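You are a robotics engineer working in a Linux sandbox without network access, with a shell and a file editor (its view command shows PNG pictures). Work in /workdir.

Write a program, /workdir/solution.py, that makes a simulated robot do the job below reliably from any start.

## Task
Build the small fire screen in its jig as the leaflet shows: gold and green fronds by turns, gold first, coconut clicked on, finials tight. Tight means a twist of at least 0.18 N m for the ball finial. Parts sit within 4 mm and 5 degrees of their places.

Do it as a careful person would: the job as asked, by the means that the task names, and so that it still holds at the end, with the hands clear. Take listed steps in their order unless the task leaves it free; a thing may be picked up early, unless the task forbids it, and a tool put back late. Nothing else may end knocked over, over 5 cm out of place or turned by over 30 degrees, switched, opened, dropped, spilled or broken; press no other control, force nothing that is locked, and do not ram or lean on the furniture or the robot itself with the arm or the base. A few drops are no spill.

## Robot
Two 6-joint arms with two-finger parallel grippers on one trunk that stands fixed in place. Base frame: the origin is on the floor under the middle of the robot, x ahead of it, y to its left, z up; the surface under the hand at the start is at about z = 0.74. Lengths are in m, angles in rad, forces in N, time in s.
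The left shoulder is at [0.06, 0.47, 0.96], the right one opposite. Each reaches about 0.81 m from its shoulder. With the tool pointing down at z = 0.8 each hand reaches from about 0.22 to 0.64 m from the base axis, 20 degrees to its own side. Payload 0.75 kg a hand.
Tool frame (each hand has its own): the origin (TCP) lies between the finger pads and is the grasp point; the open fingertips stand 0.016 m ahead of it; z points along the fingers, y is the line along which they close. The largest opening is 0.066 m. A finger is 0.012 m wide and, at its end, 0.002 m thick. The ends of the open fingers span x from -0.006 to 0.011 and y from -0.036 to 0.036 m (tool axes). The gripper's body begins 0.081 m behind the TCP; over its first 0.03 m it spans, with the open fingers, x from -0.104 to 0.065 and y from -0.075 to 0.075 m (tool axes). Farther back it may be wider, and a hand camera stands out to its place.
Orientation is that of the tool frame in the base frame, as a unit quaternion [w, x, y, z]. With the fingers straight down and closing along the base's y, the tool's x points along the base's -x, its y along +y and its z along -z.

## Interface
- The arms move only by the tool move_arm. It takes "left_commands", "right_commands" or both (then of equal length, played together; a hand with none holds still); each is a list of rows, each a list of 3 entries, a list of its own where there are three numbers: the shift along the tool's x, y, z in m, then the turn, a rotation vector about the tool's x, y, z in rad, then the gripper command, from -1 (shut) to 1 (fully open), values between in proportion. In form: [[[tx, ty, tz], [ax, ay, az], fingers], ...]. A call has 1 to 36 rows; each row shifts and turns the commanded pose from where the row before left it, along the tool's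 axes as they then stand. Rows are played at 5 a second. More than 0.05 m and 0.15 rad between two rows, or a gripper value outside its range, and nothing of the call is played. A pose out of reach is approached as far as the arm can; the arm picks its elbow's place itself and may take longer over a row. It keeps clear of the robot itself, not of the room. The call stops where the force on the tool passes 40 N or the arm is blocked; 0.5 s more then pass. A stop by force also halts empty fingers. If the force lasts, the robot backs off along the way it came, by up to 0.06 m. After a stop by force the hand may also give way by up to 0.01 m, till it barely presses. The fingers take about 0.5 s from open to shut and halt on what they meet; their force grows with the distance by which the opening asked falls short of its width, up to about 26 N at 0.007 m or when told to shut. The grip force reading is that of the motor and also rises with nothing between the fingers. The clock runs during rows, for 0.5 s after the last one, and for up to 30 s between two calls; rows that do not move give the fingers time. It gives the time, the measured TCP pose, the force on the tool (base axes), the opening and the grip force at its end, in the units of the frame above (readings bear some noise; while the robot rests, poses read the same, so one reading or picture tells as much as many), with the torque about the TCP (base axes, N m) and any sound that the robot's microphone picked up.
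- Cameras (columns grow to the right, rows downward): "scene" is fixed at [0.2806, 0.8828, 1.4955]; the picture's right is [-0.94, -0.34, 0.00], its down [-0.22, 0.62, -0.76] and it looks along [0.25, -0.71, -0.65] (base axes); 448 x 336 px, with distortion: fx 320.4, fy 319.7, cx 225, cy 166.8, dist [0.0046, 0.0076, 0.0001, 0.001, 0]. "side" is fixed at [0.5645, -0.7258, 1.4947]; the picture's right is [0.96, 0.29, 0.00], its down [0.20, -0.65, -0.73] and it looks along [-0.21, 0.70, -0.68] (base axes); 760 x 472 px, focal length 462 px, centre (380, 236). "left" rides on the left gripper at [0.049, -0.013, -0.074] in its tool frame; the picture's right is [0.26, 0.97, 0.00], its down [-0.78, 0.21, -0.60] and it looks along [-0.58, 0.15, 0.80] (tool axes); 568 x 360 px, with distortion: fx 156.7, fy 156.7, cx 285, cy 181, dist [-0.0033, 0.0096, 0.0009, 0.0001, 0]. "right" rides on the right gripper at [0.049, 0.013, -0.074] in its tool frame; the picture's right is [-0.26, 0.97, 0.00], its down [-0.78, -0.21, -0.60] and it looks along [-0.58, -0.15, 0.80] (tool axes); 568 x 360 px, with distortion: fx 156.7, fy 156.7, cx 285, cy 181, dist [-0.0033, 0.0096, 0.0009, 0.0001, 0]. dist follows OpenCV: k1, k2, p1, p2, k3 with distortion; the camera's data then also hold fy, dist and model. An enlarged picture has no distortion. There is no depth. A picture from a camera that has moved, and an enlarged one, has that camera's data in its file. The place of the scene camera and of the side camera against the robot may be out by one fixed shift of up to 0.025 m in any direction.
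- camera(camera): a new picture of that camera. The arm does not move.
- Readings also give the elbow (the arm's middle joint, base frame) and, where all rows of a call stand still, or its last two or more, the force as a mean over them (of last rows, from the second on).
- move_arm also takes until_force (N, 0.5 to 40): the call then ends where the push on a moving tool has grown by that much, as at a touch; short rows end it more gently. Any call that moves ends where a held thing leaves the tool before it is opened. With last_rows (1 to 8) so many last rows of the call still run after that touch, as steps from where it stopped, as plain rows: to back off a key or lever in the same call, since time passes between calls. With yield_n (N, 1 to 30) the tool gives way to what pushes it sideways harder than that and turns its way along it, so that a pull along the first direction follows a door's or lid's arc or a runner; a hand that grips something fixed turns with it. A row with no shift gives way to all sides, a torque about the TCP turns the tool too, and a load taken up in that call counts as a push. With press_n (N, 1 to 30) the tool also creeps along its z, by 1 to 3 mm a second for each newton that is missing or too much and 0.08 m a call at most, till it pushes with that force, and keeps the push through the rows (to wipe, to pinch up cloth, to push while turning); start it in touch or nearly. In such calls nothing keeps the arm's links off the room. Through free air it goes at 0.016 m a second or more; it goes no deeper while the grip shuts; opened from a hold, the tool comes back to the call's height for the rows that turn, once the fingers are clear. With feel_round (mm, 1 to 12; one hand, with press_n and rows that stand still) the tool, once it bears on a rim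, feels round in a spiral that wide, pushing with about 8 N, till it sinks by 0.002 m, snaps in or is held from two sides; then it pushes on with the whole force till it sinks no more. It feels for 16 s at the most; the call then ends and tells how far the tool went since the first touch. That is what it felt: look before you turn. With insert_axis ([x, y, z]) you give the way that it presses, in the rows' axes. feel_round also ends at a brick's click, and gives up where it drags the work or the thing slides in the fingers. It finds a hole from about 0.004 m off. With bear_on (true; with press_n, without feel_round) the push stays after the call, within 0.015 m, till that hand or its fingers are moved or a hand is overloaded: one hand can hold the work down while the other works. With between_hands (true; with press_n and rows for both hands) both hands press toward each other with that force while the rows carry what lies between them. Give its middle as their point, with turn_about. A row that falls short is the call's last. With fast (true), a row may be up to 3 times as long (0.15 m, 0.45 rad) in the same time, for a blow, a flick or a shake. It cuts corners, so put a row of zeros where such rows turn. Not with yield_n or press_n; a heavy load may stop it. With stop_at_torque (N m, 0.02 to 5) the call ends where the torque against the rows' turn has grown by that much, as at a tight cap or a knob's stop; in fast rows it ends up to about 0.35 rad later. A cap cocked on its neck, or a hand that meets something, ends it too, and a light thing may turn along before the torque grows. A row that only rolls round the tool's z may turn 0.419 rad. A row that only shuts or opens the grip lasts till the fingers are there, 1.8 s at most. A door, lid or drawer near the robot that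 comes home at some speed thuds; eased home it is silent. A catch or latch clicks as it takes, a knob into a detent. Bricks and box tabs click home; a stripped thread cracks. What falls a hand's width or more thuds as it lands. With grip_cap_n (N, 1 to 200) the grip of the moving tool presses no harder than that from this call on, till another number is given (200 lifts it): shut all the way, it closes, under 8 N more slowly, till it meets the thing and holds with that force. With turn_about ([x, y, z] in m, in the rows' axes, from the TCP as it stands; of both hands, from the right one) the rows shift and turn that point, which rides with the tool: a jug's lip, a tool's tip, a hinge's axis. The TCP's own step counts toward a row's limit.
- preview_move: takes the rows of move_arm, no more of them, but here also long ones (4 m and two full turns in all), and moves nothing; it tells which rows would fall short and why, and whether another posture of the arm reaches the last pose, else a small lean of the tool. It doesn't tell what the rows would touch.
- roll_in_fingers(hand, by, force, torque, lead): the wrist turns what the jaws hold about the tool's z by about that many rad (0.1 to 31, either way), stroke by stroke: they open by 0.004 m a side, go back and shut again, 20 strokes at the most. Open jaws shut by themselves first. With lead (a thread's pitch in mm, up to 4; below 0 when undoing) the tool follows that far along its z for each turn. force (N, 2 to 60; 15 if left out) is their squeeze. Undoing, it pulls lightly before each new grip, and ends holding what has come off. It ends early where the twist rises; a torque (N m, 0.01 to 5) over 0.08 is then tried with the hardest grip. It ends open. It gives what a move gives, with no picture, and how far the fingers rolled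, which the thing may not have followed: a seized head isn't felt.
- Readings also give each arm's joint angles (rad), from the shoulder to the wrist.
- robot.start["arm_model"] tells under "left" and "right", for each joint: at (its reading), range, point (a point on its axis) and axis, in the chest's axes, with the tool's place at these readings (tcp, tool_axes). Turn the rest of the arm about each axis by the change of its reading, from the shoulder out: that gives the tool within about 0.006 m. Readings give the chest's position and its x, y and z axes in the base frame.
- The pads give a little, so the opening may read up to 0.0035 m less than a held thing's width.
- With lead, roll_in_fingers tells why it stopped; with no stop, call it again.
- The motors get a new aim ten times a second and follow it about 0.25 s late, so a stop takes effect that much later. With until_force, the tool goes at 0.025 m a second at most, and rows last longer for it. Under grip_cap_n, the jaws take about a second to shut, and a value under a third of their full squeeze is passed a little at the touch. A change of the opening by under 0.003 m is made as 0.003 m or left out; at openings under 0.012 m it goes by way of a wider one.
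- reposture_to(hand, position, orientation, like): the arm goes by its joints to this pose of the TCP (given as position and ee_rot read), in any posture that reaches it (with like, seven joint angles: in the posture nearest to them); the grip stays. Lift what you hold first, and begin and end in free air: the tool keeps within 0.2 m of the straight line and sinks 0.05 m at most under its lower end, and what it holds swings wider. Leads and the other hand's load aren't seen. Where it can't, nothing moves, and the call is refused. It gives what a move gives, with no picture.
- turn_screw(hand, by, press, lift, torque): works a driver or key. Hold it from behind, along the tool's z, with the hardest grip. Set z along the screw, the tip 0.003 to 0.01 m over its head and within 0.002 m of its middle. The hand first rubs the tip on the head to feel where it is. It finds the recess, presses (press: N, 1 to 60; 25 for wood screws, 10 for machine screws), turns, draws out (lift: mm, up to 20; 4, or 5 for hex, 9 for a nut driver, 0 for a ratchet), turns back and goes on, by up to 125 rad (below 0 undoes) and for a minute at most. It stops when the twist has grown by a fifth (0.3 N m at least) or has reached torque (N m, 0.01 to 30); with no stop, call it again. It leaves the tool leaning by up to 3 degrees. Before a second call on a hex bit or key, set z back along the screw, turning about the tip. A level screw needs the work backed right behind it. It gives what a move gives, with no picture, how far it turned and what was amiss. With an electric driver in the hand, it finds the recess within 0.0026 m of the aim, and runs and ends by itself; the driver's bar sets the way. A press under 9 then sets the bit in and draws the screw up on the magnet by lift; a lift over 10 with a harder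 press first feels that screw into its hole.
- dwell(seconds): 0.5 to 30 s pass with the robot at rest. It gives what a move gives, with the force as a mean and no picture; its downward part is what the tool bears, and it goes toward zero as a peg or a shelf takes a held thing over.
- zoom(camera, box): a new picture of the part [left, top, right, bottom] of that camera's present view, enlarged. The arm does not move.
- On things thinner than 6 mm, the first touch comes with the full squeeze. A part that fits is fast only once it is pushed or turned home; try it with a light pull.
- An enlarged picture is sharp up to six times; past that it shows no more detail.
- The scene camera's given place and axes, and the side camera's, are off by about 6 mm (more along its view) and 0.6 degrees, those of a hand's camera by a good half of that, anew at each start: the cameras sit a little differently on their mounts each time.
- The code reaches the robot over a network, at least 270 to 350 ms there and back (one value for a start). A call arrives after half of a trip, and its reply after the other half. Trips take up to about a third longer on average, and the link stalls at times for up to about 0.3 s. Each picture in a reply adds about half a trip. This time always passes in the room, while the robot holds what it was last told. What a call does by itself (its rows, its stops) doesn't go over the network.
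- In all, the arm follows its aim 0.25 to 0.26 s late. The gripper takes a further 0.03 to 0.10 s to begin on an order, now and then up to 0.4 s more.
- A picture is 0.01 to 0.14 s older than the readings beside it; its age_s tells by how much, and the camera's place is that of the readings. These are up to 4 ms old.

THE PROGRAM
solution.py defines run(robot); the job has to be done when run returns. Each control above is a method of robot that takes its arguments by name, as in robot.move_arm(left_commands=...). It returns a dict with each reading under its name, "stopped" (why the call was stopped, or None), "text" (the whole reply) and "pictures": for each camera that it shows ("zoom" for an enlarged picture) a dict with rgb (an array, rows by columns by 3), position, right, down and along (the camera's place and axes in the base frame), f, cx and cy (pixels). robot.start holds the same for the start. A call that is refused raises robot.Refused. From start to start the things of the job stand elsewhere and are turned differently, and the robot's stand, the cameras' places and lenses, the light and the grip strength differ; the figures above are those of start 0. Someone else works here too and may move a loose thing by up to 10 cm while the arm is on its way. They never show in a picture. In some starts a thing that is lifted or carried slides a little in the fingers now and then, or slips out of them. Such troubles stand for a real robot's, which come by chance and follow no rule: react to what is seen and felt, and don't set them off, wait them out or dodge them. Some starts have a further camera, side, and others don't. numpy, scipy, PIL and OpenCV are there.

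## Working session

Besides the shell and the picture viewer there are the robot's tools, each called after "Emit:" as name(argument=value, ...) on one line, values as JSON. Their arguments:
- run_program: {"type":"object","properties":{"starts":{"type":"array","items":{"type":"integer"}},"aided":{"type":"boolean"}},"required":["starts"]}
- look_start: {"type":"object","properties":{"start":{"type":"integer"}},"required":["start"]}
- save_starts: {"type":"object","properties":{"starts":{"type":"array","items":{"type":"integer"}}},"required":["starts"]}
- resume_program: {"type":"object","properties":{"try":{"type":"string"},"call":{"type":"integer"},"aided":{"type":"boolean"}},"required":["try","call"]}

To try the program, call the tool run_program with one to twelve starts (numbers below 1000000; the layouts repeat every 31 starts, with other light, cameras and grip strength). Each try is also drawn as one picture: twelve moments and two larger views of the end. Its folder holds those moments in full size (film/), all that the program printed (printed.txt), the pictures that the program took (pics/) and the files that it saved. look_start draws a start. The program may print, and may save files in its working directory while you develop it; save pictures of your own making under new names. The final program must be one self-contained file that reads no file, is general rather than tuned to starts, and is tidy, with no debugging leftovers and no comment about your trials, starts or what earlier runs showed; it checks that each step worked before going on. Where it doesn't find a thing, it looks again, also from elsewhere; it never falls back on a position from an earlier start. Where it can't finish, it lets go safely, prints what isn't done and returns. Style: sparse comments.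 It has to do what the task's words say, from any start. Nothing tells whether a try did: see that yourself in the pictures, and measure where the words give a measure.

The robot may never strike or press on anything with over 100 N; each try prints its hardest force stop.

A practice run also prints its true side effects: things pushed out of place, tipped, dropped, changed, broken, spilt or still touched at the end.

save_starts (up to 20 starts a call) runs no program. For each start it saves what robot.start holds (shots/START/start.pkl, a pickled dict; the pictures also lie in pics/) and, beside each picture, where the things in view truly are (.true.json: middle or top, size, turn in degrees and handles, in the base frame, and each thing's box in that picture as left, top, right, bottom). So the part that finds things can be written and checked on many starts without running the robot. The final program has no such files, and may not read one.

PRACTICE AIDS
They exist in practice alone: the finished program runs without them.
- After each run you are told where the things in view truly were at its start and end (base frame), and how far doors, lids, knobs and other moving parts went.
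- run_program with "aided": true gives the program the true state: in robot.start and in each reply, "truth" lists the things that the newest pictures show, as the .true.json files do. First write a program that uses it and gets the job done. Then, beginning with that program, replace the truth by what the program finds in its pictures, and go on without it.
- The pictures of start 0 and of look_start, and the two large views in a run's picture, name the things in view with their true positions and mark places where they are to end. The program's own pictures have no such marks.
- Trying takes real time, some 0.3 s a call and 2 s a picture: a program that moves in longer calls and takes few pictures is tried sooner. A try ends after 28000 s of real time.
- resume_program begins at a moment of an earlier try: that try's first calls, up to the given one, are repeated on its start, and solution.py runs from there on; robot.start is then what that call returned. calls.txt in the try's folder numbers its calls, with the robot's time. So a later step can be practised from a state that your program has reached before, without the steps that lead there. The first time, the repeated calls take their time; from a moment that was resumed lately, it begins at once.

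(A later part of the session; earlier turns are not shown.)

```bash
cd /workdir; cat src/g_plan.py
```

```text
# ---------------------------------------------------------------- planning

BACK_OFF = 45 * MM
PIVOT_TORQUE = np.array([0.3, 0.08, 0.3])  # N m that the pads bear about the tool's axes
ROOM = Shape(room_shape())
FINGER_COVER = Cover(FINGERS[0], lambda X: 3.5 * MM - 0.08 * X[:, 2])
PALM_COVER = Cover(PALM, lambda X: 9 * MM + 0.1 * np.maximum(-0.11 - X[:, 2], 0))
PAD_POINTS = np.array([(2.5 + 0.07 * z + s * (10 - 0.27 * z), 0.092 * (15.5 - z), z)
                       for z in (15, 11, 6, 0, -7, -15, -25, -36, -48) for s in np.linspace(-1, 1, 5)]) * MM
HAND_HULL = np.concatenate([PALM.corners[ConvexHull(PALM.corners).vertices], FINGERS[0].corners[:4]])


class Trouble(Exception):
    """A move could not be planned or did not work out."""


def opening_for(width):
    return np.maximum(width + 11 * MM, 17 * MM)


def hand_balls(opening):
    """Balls round hands of these openings, in the tool's frame."""
    finger = FINGER_COVER.centres + np.multiply.outer(opening, EY / 2)[..., None, :]
    palm = np.broadcast_to(PALM_COVER.centres, finger.shape[:-2] + PALM_COVER.centres.shape)
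    return np.concatenate([finger, finger * (1, -1, 1), palm], -2), np.concatenate([FINGER_COVER.radii] * 2 + [PALM_COVER.radii])


def arm_balls(upper, fore):
    line = np.linspace(0.04, FOREARM, 7)[:, None] * EZ
    return np.concatenate([apply(upper, line[3:]), apply(fore, line)], -2), np.full(11, 0.05)


def gap(solids, X, radii, limit):
    """Least clearance, up to limit, of each set of balls along the first axis."""
    flat, radii = X.reshape(-1, 3), np.broadcast_to(radii, X.shape[:-1]).ravel()
    least, pad = radii + limit, radii.max() + limit
    low, high = flat.min(0) - pad, flat.max(0) + pad
    for shape, M, _ in solids:
        middle, half = apply(M, shape.middle), np.abs(M[:3, :3]) @ shape.half
        if (middle - half < high).all() and (middle + half > low).all():
            i = np.flatnonzero((flat[:, 2] - least < middle[2] + half[2]) & (np.abs(flat[:, 1] - middle[1]) < half[1] + least))
            least[i] = shape.distance(apply(inv(M), flat[i]), least[i])
    return (least - radii).reshape(len(X), -1).min(1)


def hand_gap(solids, T, opening, limit):
    """Least clearance of each open hand over its row of poses, by surface points where its balls come close."""
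    clear, apart = np.full(len(T), limit), pose(p=np.outer(opening, EY / 2))[:, None]
    for cover, M in ((PALM_COVER, T), (FINGER_COVER, T @ apart), (FINGER_COVER, T @ np.diag([1, -1, 1, 1]) @ apart)):
        X = apply(M, cover.centres)
        coarse = gap(solids, X.reshape(-1, 1, 3), np.resize(cover.radii, (X.size // 3, 1)), limit).reshape(X.shape[:-1])
        hopeful = (clear > -3 * MM) & (coarse.min((1, 2)) > -0.013)
        i, j, k = np.nonzero((coarse < 0.6 * limit) & hopeful[:, None, None])
        if len(i):
            coarse[i, j, k] = gap(solids, apply(M[i, j], cover.members[k]), cover.grain, limit)
        clear = np.minimum(clear, coarse.min((1, 2)))
    return clear


def above_table(poses, G):
    """For each grasp and each pose of its part, whether the hand stays off the table."""
    return np.all([(G[:, :3] @ (*X, 1)) @ poses[:, 2, :3].T + poses[:, 2, 3] > TABLE_Z for X in HAND_HULL], 0)


def strain(weight, lever, T):
    """How hard a weight at this lever, given in the tool's frame, twists the pads; 1 is all that they bear."""
    return np.sum((weight * cross(lever, T[..., 2, :3]) / PIVOT_TORQUE) ** 2, -1)


def crowding(clearance):
    return np.where(clearance > 0, 4 * np.exp(-clearance / (2 * MM)), np.inf)


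def hands_apart(width, takers, widths):
    """Cost of hands at these poses in the frame of another, which holds something of this width and then backs off."""
    giver = [(shape, shift(y=side * opening / 2, z=-back * BACK_OFF), 0) for shape, side in zip(FINGERS + [PALM], (1, -1, 0))
             for opening, back in ((width, 0), (opening_for(width), 0), (opening_for(width), 0.7))]
    T = np.stack([takers @ shift(z=-k * BACK_OFF) for k in (0, 0.4, 1)], 1)
    return crowding((hand_gap(giver, T, opening_for(widths), 0.016) - 3 * MM) / 2)


class Station:
    """What it costs each grip to take or leave a part at each of some poses; clearances are checked on demand."""

    def __init__(self, planner, part, grips, poses, way, solids):
        self.planner, self.part, self.grips, self.poses, self.way, self.solids = planner, part, grips, poses, way, solids
        shape = len(grips), len(poses)
        self.cost, self.q, self.checked = np.full(shape, np.inf), np.zeros(shape + (6,)), np.zeros(shape, bool)
        wrists = np.swapaxes(apply(poses, grips.pose[:, :3, 3] - HAND * grips.pose[:, :3, 2]), 0, 1)
        above, mark = above_table(poses, grips.pose), np.zeros(shape)
        for k, arm in enumerate(planner.arms):
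            g, i = np.nonzero((grips.arm == k)[:, None] & (norm(wrists - arm.shoulder) < 0.61) & above)
            T = poses[i] @ grips.pose[g]
            lever = ((part.balance - grips.point[g])[:, None] @ grips.pose[g, :3, :3])[:, 0]
            mark[g, i] = np.sum(T * np.sqrt(np.arange(2, 18)).reshape(4, 4), (1, 2)) + k
            for bend in (1, -1):
                q = arm.solve(T, bend)
                j = np.flatnonzero(leeway(q) > 0.04)
                others = arm.solve(self.sweep(T[j])[:, 3:], bend)
                free = np.minimum(leeway(q[j]), leeway(others).min(1))
                swing = np.abs(np.diff(np.insert(others, 1, q[j], 1), axis=1)).max((1, 2))
                cost = 3 * np.exp(-free / 0.12) + swing ** 2 + 0.05 * np.abs(q[j][:, [3, 5]]).sum(1) + (bend < 0)
                cost += 3 * strain(part.weight, lever[j], T[j])
                cost += 3 * np.clip(shoulder_load(q[j], part.weight, lever[j]) - LIFT_LIMIT + 0.4, 0, 0.8)
                better = (free > 0.04) & (swing < 1.3) & (cost < self.cost[g[j], i[j]])
                j = j[better]
                self.cost[g[j], i[j]], self.q[g[j], i[j]] = cost[better], q[j]
        self.twin = np.unique(mark.round(8), return_inverse=True)[1].reshape(shape)

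    def sweep(self, T):
        """Tool poses: at the part, three on the way back from it, then along the part's way."""
        backs = [T @ shift(z=-k * BACK_OFF) for k in (0, 0.25, 0.6, 1)]
        return np.stack(backs + [step @ T for step in self.way], 1)

    def check(self, g, i):
        """Adds the cost of tight clearances, also to entries with the same tool pose; true if the first had it already."""
        done, new = self.checked[g[0], i[0]], ~self.checked[g, i] & np.isfinite(self.cost[g, i])
        if new.any():
            twins, first = np.unique(self.twin[g[new], i[new]], return_index=True)
            g, i = g[new][first], i[new][first]
            grips, extra = self.grips[g], np.zeros(self.twin.max() + 1)
            clear = hand_gap(self.solids, self.sweep(self.poses[i] @ grips.pose), grips.width + 7 * MM, 0.011)
            for k, arm in enumerate(self.planner.arms):
                j = grips.arm == k
                if j.any():
                    clear[j] = np.minimum(clear[j], gap(self.solids, *arm_balls(*arm.links(self.q[g[j], i[j]])[:2]), 0.012))
            itself, pads = [(self.part.shape, np.eye(4), 0)], PAD_POINTS + np.outer(grips.width, EY / 2)[:, None]
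            own = hand_gap(itself, self.sweep(grips.pose)[:, :4], opening_for(grips.width), 0.004)
            berth = self.part.cocks * np.clip(0.2 * (-2 * MM - PAD_POINTS[:, 2]), 0, 4 * MM)
            pinch = gap(itself, apply(grips.pose, np.concatenate([pads, pads * (1, -1, 1)], 1)), np.tile(berth, 2), 0.001)
            extra[twins] = crowding(0.7 * (clear + self.planner.daring))
            extra[twins] += np.where(grips.taken, 0, np.where(pinch > -0.7 * MM, crowding(own) - 0.5, np.inf))
            self.cost += extra[self.twin]
            self.checked |= extra[self.twin] > 0
        return done

    def guarded(self, doubt):
        return self.cost + doubt * ~self.checked

    def best(self, g):
        return g, self.cost[g].argmin(-1)

    def variety(self, count, able):
        """Some good grips that differ from each other."""
        bias = np.where(able, self.grips.cost, np.inf) + 1.5 * np.log(self.planner.rng.random(len(self.grips)))
        for _ in range(25):
            total = bias + self.cost.min(1)
            g, i = self.best(np.argsort(total)[:min(count, np.isfinite(total).sum())])
            new = ~self.checked[g, i]
            if not new.any():
                break
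            self.check(g[new], i[new])
        return g[self.checked[g, i] & np.isfinite(self.cost[g, i])]


class Leg:
    """One grip on a part, from where it is taken to where it is left."""

    def __init__(self, kind, source, g, goal, h, i):
        self.kind, self.grip, self.arm = kind, goal.grips[h], goal.planner.arms[goal.grips.arm[h]]
        self.q_from, self.way_out = source.q[g], source.way
        self.q_to, self.target, self.way_in = goal.q[h, i], goal.poses[i], goal.way


def upward(height):
    return pose(p=np.outer(np.linspace(0, height, int(height / 0.03) + 2)[1:], EZ))


class Planner:
    def __init__(self, scene, arms):
        self.scene, self.arms, self.rng, self.daring = scene, arms, scene.rng, 0.0

    def solids(self, *left_out):
        return as_solids([b for b in self.scene.known() if b not in left_out]) + [(ROOM, np.eye(4), 0)]

    def grips(self, part):
        """The part's grasps for either arm; for a held part, the first is the grip that it is in."""
        tables = [Rows(**vars(part.grasps), arm=np.full(len(part.grasps), k), taken=np.zeros(len(part.grasps), bool))
                  for k in range(2)]
        grips = Rows.join([tables[0][:1]] + tables)
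        for k, arm in enumerate(self.arms):
            if arm.held is part:
                grips.pose[0], grips.width[0], grips.arm[0], grips.taken[0] = inv(part.local), arm.grip.width, k, True
                grips.point[0], grips.cost[0] = apply(inv(part.local) @ inv(arm.grip.pose), arm.grip.point), 0
        for G in part.shunned:
            D = inv(G) @ grips.pose[1:]
            grips.cost[1:] += 3 * np.exp(-norm(rotvec(D)) / 0.4 - norm(D[:, :3, 3]) / 0.02)
        return grips

    def opening(self, part, T, width):
        """As wide an opening as there is room for round a part."""
        openings, poses = np.linspace(opening_for(width), width + 7 * MM, 3), [T @ shift(z=-k * BACK_OFF) for k in (0, 0.3)]
        clear = hand_gap(self.solids(part), np.array([poses] * 3), openings, 0.009)
        return openings[np.argmax(np.minimum(clear, (openings - width) / 2) + 0.1 * openings)]

    def way_out(self, part, solids):
        """Shifts that lift a part clear; one that lies under something is first drawn sideways."""
        if part.parent is not self.scene.ground:
            return upward(part.sunk + 12 * MM)
        X = apply(part.pose, part.shape.surface(300)[0])
        sideways = [0 * EZ] + [rz(a) @ EX * d for d in (0.015, 0.03, 0.05, 0.08) for a in np.arange(12) * np.pi / 6]
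        ways = np.array([[*np.linspace(h * EZ, h * EZ + s, 5), *np.linspace(h * EZ + s, 0.07 * EZ + s, 7)[1:]]
                         for s in sideways for h in (0.004, 0.012, 0.024)])
        if gap(solids, X + ways[0][:, None], 0, 0.004).min() > 2 * MM:
            return upward(0.03)
        clear = gap(solids, X[::2] + ways.reshape(-1, 1, 3), 0, 0.004).reshape(len(ways), -1)
        return pose(p=ways[np.argmin(np.sum((0.004 - clear) ** 2, 1) + 3e-4 * norm(ways[:, -1, :2]))][::2])

    def free_poses(self, part, coming, count=200):
        """Resting poses on open stretches of the table, the jig and the racks."""
        jig, rng = self.scene.jig, self.rng
        M = part.resting_poses(rng, 4000)
        M = M[part.rests_well(M)]
        M[:, :2, 3] = jig.pose[:2, 3] + rng.triangular((-0.3, -0.6), (-0.2, -0.1), (0.15, 0.6), (len(M), 2))
        M[:, :2, 3] -= M[:, :2, :3] @ part.shape.middle
        X = apply(M, part.dots)
        local, floor = apply(inv(jig.pose), X), np.full(len(M), TABLE_Z)
        inside = ((local[..., 0] > -0.26) & (np.abs(local[..., 1]) < 0.6)).all(1)
        for board in self.scene.known():
            if board is jig or 'rack' in board.name:
                local, low, high = apply(inv(board.pose), X)[..., :2], board.shape.low[0], board.shape.high[0]
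                floor[((local > low[:2] + 5 * MM) & (local < high[:2] - 5 * MM)).all((1, 2))] += high[2]
        M[:, 2, 3] = floor - (M[:, 2, :3] @ part.shape.corners.T).min(1)
        X = apply(M, part.dots)
        raised = np.concatenate([X[..., :2], np.maximum(X[..., 2:], floor[:, None, None] + 0.018)], -1)
        clear = np.minimum(gap(self.solids(part), raised, 0, 0.02), gap(coming, X, 0.04, 0.02))
        return M[inside & (clear > 0.015)][:count]

    def meeting_poses(self, part, count=500):
        """Poses between the arms; a part that is already held there comes first."""
        middle = self.rng.uniform((0.25, -0.15, 0.95), (0.45, 0.2, 1.2), (count, 3))
        poses = pose(Rotation.random(count, self.rng).as_matrix(), middle) @ pose(p=-part.balance)
        if norm(middle - part.middle).min() < 0.06 and any(arm.held is part for arm in self.arms):
            poses[0] = part.pose
        return poses

    def relay(self, kind, source, goal, poses):
        """The cheapest two legs by way of one of the poses: handed over there, or laid down and taken anew."""
        grips, able = source.grips, above_table(poses[:60], source.grips.pose).any(1)
        a, b = source.variety(50, able), goal.variety(100, able)
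        if min(len(a), len(b)) == 0:
            return np.inf, []
        middle = Station(self, source.part, grips[np.concatenate([a, b])], poses, upward(0.025), goal.solids)
        pair = (grips.cost + source.cost.min(1))[a, None] + (grips.cost + goal.cost.min(1))[b]
        between, doubtful = inv(grips.pose[a])[:, None] @ grips.pose[b], np.full(pair.shape, kind == 'hand over')
        if kind == 'hand over':
            middle.cost[:, 1:] += 3 * np.allclose(poses[0], source.part.pose)
            axis, girth = np.outer([0.005, -0.04, -0.09], EZ), np.array([0.007, 0.024, 0.04])
            room = (norm(apply(between, axis)[..., None, :] - axis) / (girth + girth[:, None])).min((-1, -2))
            pair += np.where((room > 1) & (grips.arm[a, None] != grips.arm[b]), 6 / np.maximum(room, 1) ** 3, np.inf)
        for k in range(30):
            cost = middle.guarded(0.03 * k * k).astype(np.float32)
            total = np.float32(pair + 0.03 * k * k * doubtful)[..., None] + cost[:len(a), None] + cost[len(a):]
            total = total.reshape(-1, len(poses))
            best, i = np.argsort(total.min(1))[:25], np.argsort(total.min(0))[:25]
            best, i = np.append(best, total[:, i].argmin(0)), np.append(total[best].argmin(1), i)
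            g, h = np.unravel_index(best, pair.shape)
            if np.isinf(total[best[0], i[0]]):
                break
            settled = middle.check(g, i) & middle.check(h + len(a), i) & ~doubtful[g[0], h[0]]
            for width in set(grips.width[a[g[doubtful[g, h]]]]):
                j = doubtful[g, h] & (grips.width[a[g]] == width)
                pair[g[j], h[j]] += hands_apart(width, between[g[j], h[j]], grips.width[b[h[j]]])
            doubtful[g, h] = False
            if settled:
                first = Leg(kind, source, source.best(a[g[0]]), middle, g[0], i[0])
                second = Leg('fit', middle, (h[0] + len(a), i[0]), goal, *goal.best(b[h[0]]))
                if kind != 'hand over' or self.arms_apart(first, second):
                    return total[best[0], i[0]] + (4 if kind == 'hand over' else source.part.laying_cost), [first, second]
                middle.cost[:, i[0]] += 1
        return np.inf, []

    def detour(self, source, spots):
        """A first step where two legs do not suffice: the part is laid down in the open or passed to the other hand."""
        part = source.part
        if np.isfinite(part.laying_cost):
            cost, legs = self.relay('lay down', source, source, spots)
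        else:
            anywhere = Station(self, part, source.grips, self.meeting_poses(part, 20), upward(0.01), source.solids)
            cost, legs = self.relay('hand over', source, anywhere, self.meeting_poses(part))
        for leg in legs[1:]:
            leg.kind = 'keep'
        return cost + 20, legs

    def arms_apart(self, first, second):
        giver, taker = first.arm.links(first.q_to), second.arm.links(second.q_from)
        return all(gap([(LINK, one[1], 0), (PALM, one[2], 0)], *arm_balls(other[0][None], other[1][None]), 0.05) > 0.04
                   for one, other in ((giver, taker), (taker, giver)))

    def source(self, part, solids):
        grips = self.grips(part)
        held = grips.taken[0]
        source = Station(self, part, grips, part.pose[None], upward(0.01) if held else self.way_out(part, solids), solids)
        if held:
            source.cost[:, 0], source.checked[:] = np.where(grips.taken, 0, np.inf), True
        elif part.cocks and isinstance(part.parent, Body):
            source.cost[norm(grips.point[:, :2]) > 0.015] += 100 if part.shunned else 20  # lifted by its blade, it tends to lock
        return source

    def aside(self, part, coming):
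        """The legs of laying a part down away from the coming solids."""
        legs = self.detour(self.source(part, self.solids(part)), self.free_poses(part, coming))[1]
        note('aside', part.name, [describe(leg) for leg in legs[:1]], [leg.target[:3, 3] for leg in legs[:1]])  #dev
        return legs

    def legs(self, part, seat, coming=()):
        """Cost and legs of bringing a part to a seat past the coming solids."""
        source, targets = self.source(part, [*self.solids(part), *coming]), seat.targets()
        if seat.bears(part):
            targets = seat.pose() @ pose(rz([yaw_of(inv(seat.pose()) @ part.pose)]))
        grips, plans = source.grips, [(np.inf, [])]
        goal = Station(self, part, grips, targets, seat.way(), source.solids)
        goal.cost += tilt_of(inv(targets[0]) @ targets) / DEG
        for _ in range(40):
            total = grips.cost + source.cost.min(1) + goal.cost.min(1)
            g = np.argsort(total)[:min(50, np.isfinite(total).sum())]
            if len(g) == 0:
                break
            if source.check(*source.best(g)) & goal.check(*goal.best(g)):
                plans.append((total[g[0]], [Leg('fit', source, source.best(g[0]), goal, *goal.best(g[0]))]))
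                break
        if plans[-1][0] > (60 if part.weight > 3 else 9) and not seat.bears(part):
            spots = self.free_poses(part, coming)
            plans.append(self.relay('hand over', source, goal, self.meeting_poses(part)))
            if min(cost for cost, _ in plans) > part.laying_cost + 4 < np.inf:
                plans.append(self.relay('lay down', source, goal, spots))
            if min(cost for cost, _ in plans) > 80 and np.isfinite(goal.cost).any():
                plans.append(self.detour(source, spots))
        note('plan', part.name, np.array([c for c, _ in plans[1:]]), [describe(leg) for leg in min(plans, key=lambda plan: plan[0])[1]])  #dev
        return min(plans, key=lambda plan: plan[0])

    def route(self, arm, goal, opening):
        """Corners of a clear path in joint space; the wrist straightens only in free air, as a move of its own."""
        other = self.arms[1 - self.arms.index(arm)]
        solids = self.solids(arm.held) + as_solids(other.solids)
        X, radii = hand_balls(opening)
        carried = len(X)
        if arm.held:
            X, radii = np.concatenate([X, apply(arm.held.local, arm.held.cover.centres)]), np.concatenate([radii, arm.held.cover.radii])

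        def twist(q):
            held = arm.held
            return strain(held.weight, held.local[:3, :3] @ (held.balance - arm.grip.point), arm.links(q)[2]) if held else 0 * q[:, 0]

        def clearance(q):
            upper, fore, tool = arm.links(q)
            Y, (limbs, thickness) = apply(tool, X), arm_balls(upper, fore)
            clear = gap(solids, np.concatenate([Y, limbs], 1), np.concatenate([radii, thickness]), 0.02)
            own = np.concatenate([apply(inv(upper), Y), apply(inv(fore), Y[:, carried:])], 1)
            return np.minimum(clear, gap([(LINK, np.eye(4), 0)], own, 0, 0.02))

        def sweep(a, b):
            return norm(apply(arm.links(a)[2], X[::6]) - apply(arm.links(b)[2], X[::6])).max(-1)

        def passable(q):
            wanted = np.min([c - 1.5 * MM + 0.08 * sweep(q, end) for c, end in zip(tight, ends)], 0)
            return (clearance(q) > np.minimum(wanted, 0.016)) & (twist(q) < twist(ends).max() + 1.5)

        def open_edge(a, b):
            line = np.linspace(a, b, 5)
            line = np.linspace(a, b, int(4 * sweep(line[1:], line[:-1]).max() / 0.015) + 4)[1:-1]
            return passable(line[1::5]).all() and passable(line).all()

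        ends = np.array([arm.q, goal])
        tight, rng = clearance(ends), self.rng
        if arm.q[4] * goal[4] > 0 and open_edge(*ends):
            return list(ends)
        for count in (24, 60, 120):
            side = rng.integers(2, size=count)
            moves = rng.uniform((-0.7, -0.5, 0), (0.3, 0.5, 1), (count, 3)) * rng.uniform(0.03, 0.3, (count, 1))
            side[:8], moves[:8] = [0, 1] * 4, np.outer(np.repeat([0.03, 0.07, 0.13, 0.22], 2), EZ)
            share = np.where(np.arange(count) < 0.7 * count, side, rng.random(count))
            along = np.array([blend(*arm.links(ends)[2], t) for t in share])
            raised = arm.solve(pose(p=moves) @ along, np.sign(ends[side, 4]))
            mix = rng.random((count, 1)) + 0.25 * rng.normal(size=(count, 6))
            between = mix * ends[0] + (1 - mix) * ends[1] + rng.normal(size=(count, 6)) * count / 200
            between[:, 1:3] += rng.uniform((-0.9, 0), (-0.1, 0.6), (count, 2))
            flips = between[:count // 3 * (arm.q[4] * goal[4] < 0)] * (1, 1, 1, 1, 0, 1)
            nodes = np.concatenate([raised, between] + [flips + (0, 0, 0, 0, bend, 0) for bend in (0.25, -0.25)])
            nodes = np.concatenate([ends, nodes[(leeway(nodes) > 0.03) & passable(nodes)]])
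            change = np.abs(nodes[:, None] - nodes)
            length = norm(change * (2, 2, 2, 1, 1, 0.7)) + 0.2
            length[(np.outer(nodes[:, 4], nodes[:, 4]) < 0) & (np.delete(change, 4, -1).max(-1) > 0)] = np.inf
            length += 50 * (arm.overloaded(nodes) & (nodes[:, 1, None] < nodes[:, 1]))
            cleared = set()
            for _ in range(3 * count):
                distance, before = dijkstra(length, indices=1, return_predecessors=True)
                if np.isinf(distance[0]):
                    break
                path = [0]
                while path[-1] != 1:
                    path.append(before[path[-1]])
                for i, j in zip(path, path[1:]):
                    if (i, j) not in cleared and not open_edge(nodes[i], nodes[j]):
                        length[i, j] = length[j, i] = np.inf
                        length[[i, j]] += 0.15
                        break
                    cleared.add((i, j))
                else:
                    return list(nodes[path])
        raise Trouble(f'no clear path for the {arm.name} arm')
```

```bash
cd /workdir; cat src/l_job.py src/i_motion.py
```

```text
# ---------------------------------------------------------------- the job

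ATTEMPTS = 12
ELBOW_ROOM = Shape([rod(OTHER, 170, 0, 300)])


class Job:
    def __init__(self, robot):
        self.scene = Scene()
        self.arms = [Arm(self.scene.belief, name, robot.start) for name in ('left', 'right')]
        stock(self.scene)
        self.seats, self.planner = leaflet(self.scene.jig), Planner(self.scene, self.arms)
        self.motion = Motion(robot, self.planner)
        self.sight, self.jig_clear = Sight(robot, self.scene, self.motion), False

    def holder(self, part):
        return next((arm for arm in self.arms if arm.held is part), None)

    def seat(self, name):
        return next(seat for seat in self.seats if seat.name == name)

    def loose(self, name=None):
        fitted = [seat.part for seat in self.seats]
        return [b for b in self.scene.bodies if isinstance(b, Part) and b not in fitted and name in (None, b.name)]

    def coming(self, seats):
        """The solids that will fill these seats."""
        shapes = {b.name: b.shape for b in self.scene.bodies}
        return [(shapes[seat.name], seat.pose(), 0) for seat in seats if not seat.part]

    def require(self, part, *arguments):
        if not self.sight.check(part, *arguments):
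            part.found = False
            raise Trouble(f'the {part.name} is not where it was expected')

    def reach_for(self, part, leg):
        arm, motion, G, planned = leg.arm, self.motion, leg.grip.pose, part.pose
        opening = self.planner.opening(part, planned @ G, leg.grip.width)
        motion.travel(arm, planned @ G @ shift(z=-BACK_OFF), leg.q_from[4], opening)
        self.require(part, (1.5, 1.5))
        T = part.pose @ G
        distance, angle = apart(planned @ G, T)
        if distance > 6 * MM or angle > 8 * DEG:
            raise Trouble(f'the {part.name} has moved')
        motion.glide(arm, [T @ shift(z=-0.75 * BACK_OFF), T @ shift(z=-3 * MM), T])
        motion.home_in(arm, lambda: T)

    def take(self, part, leg, lifting):
        arm, motion, grip = leg.arm, self.motion, leg.grip
        other, host, place = self.arms[1 - self.arms.index(arm)], part.parent, part.local
        handed = other.held is part
        if not handed:
            motion.park(other)
        self.reach_for(part, leg)
        gentle = part.cocks and isinstance(host, Body) and lifting and grip.width > 0.02
        motion.set_fingers(arm, 0, 8 if gentle else FULL_GRIP)
        note('grip', part.name, round(arm.width * 1e3, 1), round(grip.width * 1e3, 1))  #dev
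        if not -4.5 * MM < arm.width - grip.width < 2.5 * MM:
            motion.set_fingers(arm, opening_for(max(arm.width, grip.width)))
            motion.glide(arm, [arm.tool.pose @ shift(z=-BACK_OFF)])
            part.shunned.append(grip.pose)
            raise Trouble(f'the fingers missed the {part.name}')
        part.attach(arm.tool, doubt(1, 1, grip.pose))
        if handed:
            self.let_go(other, part)
        arm.held, arm.grip = part, grip
        if lifting and not handed:
            self.lift(part, leg, host, place)
        if gentle:
            motion.set_fingers(arm, 0)
        motion.park(other)

    def lift(self, part, leg, host, place):
        """Draws a part clear of its host, and puts it back if it does not come free."""
        arm, T, hosts = leg.arm, leg.arm.tool.pose, [host] * isinstance(host, Body)
        start = pose(rz(yaw_of(part.pose)), part.pose[:3, 3]) if hosts and part.cocks else part.pose
        part.last_rest = (host, place) if hosts else None
        for way in (leg.way_out, shift(z=6 * MM) @ leg.way_out[-1:]):
            self.motion.glide(arm, way @ start @ inv(part.local), 0.005 if hosts else 0.008, push=2 * len(hosts))
            part.found = self.sight.check(part, (3, 2), 2, hosts)
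            if host in self.sight.doubted:
                break
            if not part.found:
                raise Trouble(f'the {part.name} is not seen in the fingers')
            if gap(as_solids(hosts), apply(part.pose, part.shape.corners)[None], 0, 0.01)[0] > 3 * MM:
                return
        self.motion.glide(arm, [T], 0.005)
        part.put(host, place, doubt(1, 0.7))
        part.shunned.append(leg.grip.pose)
        self.let_go(arm, part)
        raise Trouble(f'the {part.name} sticks to the {host.name}')

    def let_go(self, arm, part):
        arm.held = None
        self.motion.set_fingers(arm, self.planner.opening(part, arm.tool.pose, arm.grip.width))
        self.motion.glide(arm, [arm.tool.pose @ shift(z=-BACK_OFF)])

    def lay_down(self, part, leg):
        arm, motion = leg.arm, self.motion
        motion.travel(arm, leg.way_in[-1] @ leg.target @ inv(part.local), leg.q_to[4])
        self.require(part, (1.5, 1))
        T = leg.target @ inv(part.local)
        motion.glide(arm, [shift(z=8 * MM) @ T, shift(z=-MM) @ T], 0.005)
        part.attach(self.scene.ground, doubt(4, 3, shift(*part.balance)))
        part.laying_cost += 3
        self.let_go(arm, part)
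        self.require(part, (2, 2))

    def carry(self, part, seat, legs):
        begun = seat is not None and seat.bears(part)
        for leg in legs:
            if leg.arm.held is not part:
                self.take(part, leg, not begun)
            if leg.kind == 'lay down':
                return self.lay_down(part, leg)
            if leg.kind == 'hand over':
                self.motion.travel(leg.arm, leg.target @ inv(part.local), leg.q_to[4])
            if leg.kind == 'fit':
                FITTINGS.get(seat.name, Fitting)(self, seat, leg).run(begun)
                seat.part = part

    def regain(self, part):
        """Looks for a part in the fingers or on its last host, then anywhere."""
        last = part.middle
        if part.parent is self.scene.ground and part.last_rest:
            part.put(*part.last_rest, doubt(1, 1))
        if self.holder(part) or isinstance(part.parent, Body):
            self.motion.park(*self.arms)
            part.found = True
            part.found = part.known and self.sight.check(part, (3, 2), 3)
        if not part.found and self.holder(part):
            raise Trouble(f'the {part.name} is not seen in the fingers')
        if not part.found:
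            self.sight.hunt(part, np.append(last[:2], TABLE_Z))

    def review(self):
        """Looks again at the racks and fitted parts that a picture has cast doubt on."""
        for body in [b for b in self.scene.bodies if b in self.sight.doubted]:
            seat = next((s for s in self.seats if s.part is body), None)
            self.motion.park(*self.arms)
            note('review', body.name)  #dev
            if not isinstance(body, Part):
                self.sight.relocate(body)
            elif not self.sight.check(body, (2, 2), 3):
                body.found = False
            if seat and not (body.found and seat.fits(body.pose)):
                seat.part = None
        self.sight.doubted.clear()

    def dare_more(self):
        self.planner.daring = min(self.planner.daring + MM, 3 * MM)

    def set_aside(self, part, coming):
        legs = self.planner.aside(part, coming)
        if not legs:
            self.dare_more()
            raise Trouble(f'no grip moves the {part.name} aside')
        self.carry(part, None, legs)

    def clear_jig(self):
        """Lays the trunk aside if feet and rail would cover it."""
        seat, coming = self.seats[3], self.coming(self.seats[:3])
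        trunk = next(b for b in self.scene.bodies if b.name == seat.name)
        if not trunk.known:
            self.regain(trunk)
        clear = 0 if self.holder(trunk) else gap(coming, apply(trunk.pose, trunk.dots)[None], 0, 0.06)[0]
        self.jig_clear = clear > 0.05 or clear > 8 * MM and self.planner.legs(trunk, seat, coming)[0] < 14
        if not self.jig_clear:
            self.set_aside(trunk, coming)

    def unblock(self, part):
        """Moves the nearest loose neighbour away from a part that no grip reaches."""
        def distance(other):
            return norm((other.middle - part.middle)[:2])
        near = [b for b in self.loose() if b is not part and b.known and b.laying_cost < np.inf and distance(b) < 0.17]
        if near:
            self.planner.daring = 0.0
            self.set_aside(min(near, key=distance), [(ELBOW_ROOM, shift(*part.middle[:2], TABLE_Z), 0), *self.coming(self.seats)])

    def fill(self, seat):
        """Plans and carries out the way of the part that is easiest to bring to a seat."""
        parts = self.loose(seat.name)
        for arm in self.arms:
            if arm.held and arm.held not in parts:
                self.set_aside(arm.held, self.coming(self.seats))
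        parts = [b for b in parts if self.holder(b)] or [b for b in parts if seat.bears(b)] or parts
        for part in parts:
            if not part.known:
                self.regain(part)
        _, legs, part = min([(*self.planner.legs(part, seat), part) for part in parts], key=lambda plan: plan[0])
        if not legs and self.planner.daring > 1.5 * MM and not self.holder(part):
            self.unblock(part)
        if not legs or legs[-1].kind == 'keep':
            self.dare_more()
        if not legs:
            raise Trouble(f'no grip brings the {seat.name} to its place')
        self.carry(part, seat, legs)

    def next_seat(self):
        return next((seat for seat in self.seats if not seat.part), None)

    def step(self, seat):
        if self.sight.doubted:
            self.review()
        elif not self.jig_clear:
            self.clear_jig()
        else:
            self.fill(seat)
            if not self.next_seat():
                self.motion.park(*self.arms)
                self.sight.inspect([s.part for s in self.seats])
                self.review()

    def build(self):
        self.sight.survey()
        checkpoint('survey')  #dev
        self.assemble()

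    def assemble(self):
        attempts = Counter()
        while seat := self.next_seat():
            stage = seat, self.jig_clear
            attempts[stage] += 1
            if attempts[stage] == 1:
                self.planner.daring = 0.0
            try:
                self.step(seat)
            except Trouble as trouble:
                note('TROUBLE', trouble)  #dev
                print(trouble)
            checkpoint(seat.name if seat.part else '')  #dev
            if attempts[stage] >= ATTEMPTS and not seat.part:
                raise Trouble(f'giving up on the {seat.name}')

    def put_away(self, arm):
        """Lays down what a hand holds; if no good spot is found, it is lowered till it touches."""
        part = arm.held
        part.laying_cost, part.found = 0, True
        with suppress(Trouble):
            self.set_aside(part, [])
        if arm.held:
            height = apply(part.pose, part.shape.corners)[:, 2].min() - TABLE_Z
            with suppress(Trouble):
                self.motion.glide(arm, [shift(z=-height) @ arm.tool.pose], 0.005, until_force=12)
            part.attach(self.scene.ground, 0)
            self.let_go(arm, part)

    def wind_up(self):
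        for arm in self.arms:
            with suppress(Trouble):
                if arm.held:
                    self.put_away(arm)
            with suppress(Trouble):
                self.motion.park(arm)
        missing = [seat.name for seat in self.seats if not seat.part]
        print('Not done: ' + ', '.join(missing) if missing else 'The fire screen is built.')


def run(robot):
    job = Job(robot)
    try:
        job.build()
    except Trouble as trouble:
        print(trouble)
    job.wind_up()
# ---------------------------------------------------------------- moving

def aim(place, heading, pitch, roll=0):
    return pose(rz(heading * DEG) @ ry(np.pi - pitch * DEG) @ rz(roll * DEG), place)


def lookouts(side):
    """Tool poses from which a hand's camera covers its half of the table; the last one is where it rests."""
    return [aim((0.30, 0.20 * side, 1.15), -20 * side, 20), aim((0.50, 0.30 * side, 1.15), -20 * side, 20, 140 * side),
            aim((0.46, 0.56 * side, 1.12), -60 * side, 25), aim((0.36, 0.55 * side, 1.15), 0, 15),
            aim((0.24, 0.36 * side, 1.10), -45 * side, 45)]


def apart(A, B):
    """Distance and angle between two poses."""
    D = inv(A) @ B
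    return norm(D[:3, 3]), norm(rotvec(D))


class Motion:
    def __init__(self, robot, planner):
        self.robot, self.planner, self.arms, self.heard = robot, planner, planner.arms, ''

    def call(self, control, **arguments):
        try:
            reply = control(**arguments)
        except self.robot.Refused as refusal:
            raise Trouble(f'a move was refused: {refusal}')
        for arm in self.arms:
            arm.read(reply)
            if arm.held and arm.width < max(1.5 * MM, arm.grip.width - 0.018):
                arm.held.attach(self.planner.scene.ground, 0)
                arm.held.found, arm.held, reply['stopped'] = False, None, f'the {arm.held.name} slipped out'
        self.heard += reply['text']
        return reply

    def play(self, paths, opening=None, **options):
        """Plays joint paths of one or both arms; the fingers go to the opening halfway through."""
        count = max(map(len, paths.values()))
        for first in range(0, count, 36):
            steps = range(first, min(first + 36, count))
            rows = {arm.name + '_commands': arm.rows([path[min(k, len(path) - 1)] for k in steps],
                                                     [arm.opening if opening is None or k < count // 2 else opening for k in steps])
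                    for arm, path in paths.items()}
            reply = self.call(self.robot.move_arm, **rows, **options)
            if reply['stopped']:
                for arm in paths:
                    arm.push = np.zeros(6)
                    arm.settle(1)
                if options and 'torque' in reply['stopped']:
                    break
                raise Trouble(f'a move was stopped: {reply["stopped"]}')
        track(paths, reply)  #dev
        return reply

    def sweep(self, goals, trust=0.5):
        """Takes both arms straight to these joint angles, high above the table."""
        self.play({arm: paced([arm.q, q], 0.04) for arm, q in zip(self.arms, goals)})
        for arm in self.arms:
            arm.settle(trust)

    def travel(self, arm, T, bend=1, opening=None):
        goal, path = arm.solve(T, np.sign(bend)), []
        if leeway(goal) < -0.02:
            raise Trouble(f'the {arm.name} arm does not reach')
        corners = self.planner.route(arm, goal, max(arm.width, opening or 0))
        for a, b in zip(corners, corners[1:]):
            if a[4] * b[4] > 0:
                path += paced([a, b], 0.03 if arm.held else 0.04)
                continue
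            if path:
                self.play({arm: path})
            M, path = arm_links(b)[2], [b]
            self.call(self.robot.reposture_to, hand=arm.name, position=(M[:3, 3] + arm.shoulder).tolist(),
                      orientation=np.roll(Rotation.from_matrix(M[:3, :3]).as_quat(), 1).tolist(),
                      like=np.insert(b * arm.signs, 2, 0).tolist())
            arm.settle(1)
        self.play({arm: path}, opening)
        note('travel', arm.name, len(corners), len(path), miss(arm.tool.pose, T), arm.q)  #dev
        arm.settle(0.35)

    def line(self, arm, poses, pace):
        steps, last = [], arm.tool.pose
        for T in poses:
            distance, angle = apart(last, T)
            count = int(max(distance / pace, angle / min(0.11, 10 * pace))) + 1
            steps += [blend(last, T, (k + 1) / count) for k in range(count)]
            last = T
        path = arm.solve(np.array(steps))
        if leeway(path).min() < -0.06 or np.abs(np.diff([arm.q, *path], axis=0)).max() > 0.8:
            raise Trouble(f'the {arm.name} arm cannot follow a straight line')
        return [*path, path[-1]]

    def glide(self, arm, poses, pace=0.012, push=0.0, **options):
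        """Moves the tool along straight lines through these poses, pushing upward by so many newtons."""
        path = self.line(arm, poses, pace)
        arm.push[5] = push
        reply = self.play({arm: path}, **options)
        arm.push[5] = 0
        note('  glide', push, miss(arm.tool.pose, poses[-1]), np.array(reply[arm.name + '_wrist_force']), np.array(reply[arm.name + '_wrist_torque']), sounds(reply))  #dev
        return reply

    def home_in(self, arm, goal, point=np.zeros(3)):
        """Brings a point that rides on the free tool close to where it is with the tool at goal()."""
        for _ in range(3):
            T = goal()
            if norm(apply(arm.tool.pose, point) - apply(T, point)) < 1.8 * MM and apart(arm.tool.pose, T)[1] < 1.5 * DEG:
                return
            self.glide(arm, [T])
            arm.settle(0.5)

    def set_fingers(self, arm, opening, force=FULL_GRIP):
        row, arm.opening = [[0, 0, 0], [0, 0, 0], float(2 * min(opening, WIDE_OPEN) / WIDE_OPEN - 1)], opening
        return self.call(self.robot.move_arm, grip_cap_n=force, **{arm.name + '_commands': [row, row]})

    def park(self, *arms):
        for arm in arms:
            T = lookouts(arm.side)[-1]
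            if np.abs(arm.q - arm.solve(T, 1)).max() > 0.15:
                self.travel(arm, T, opening=None if arm.held else WIDE_OPEN)
```

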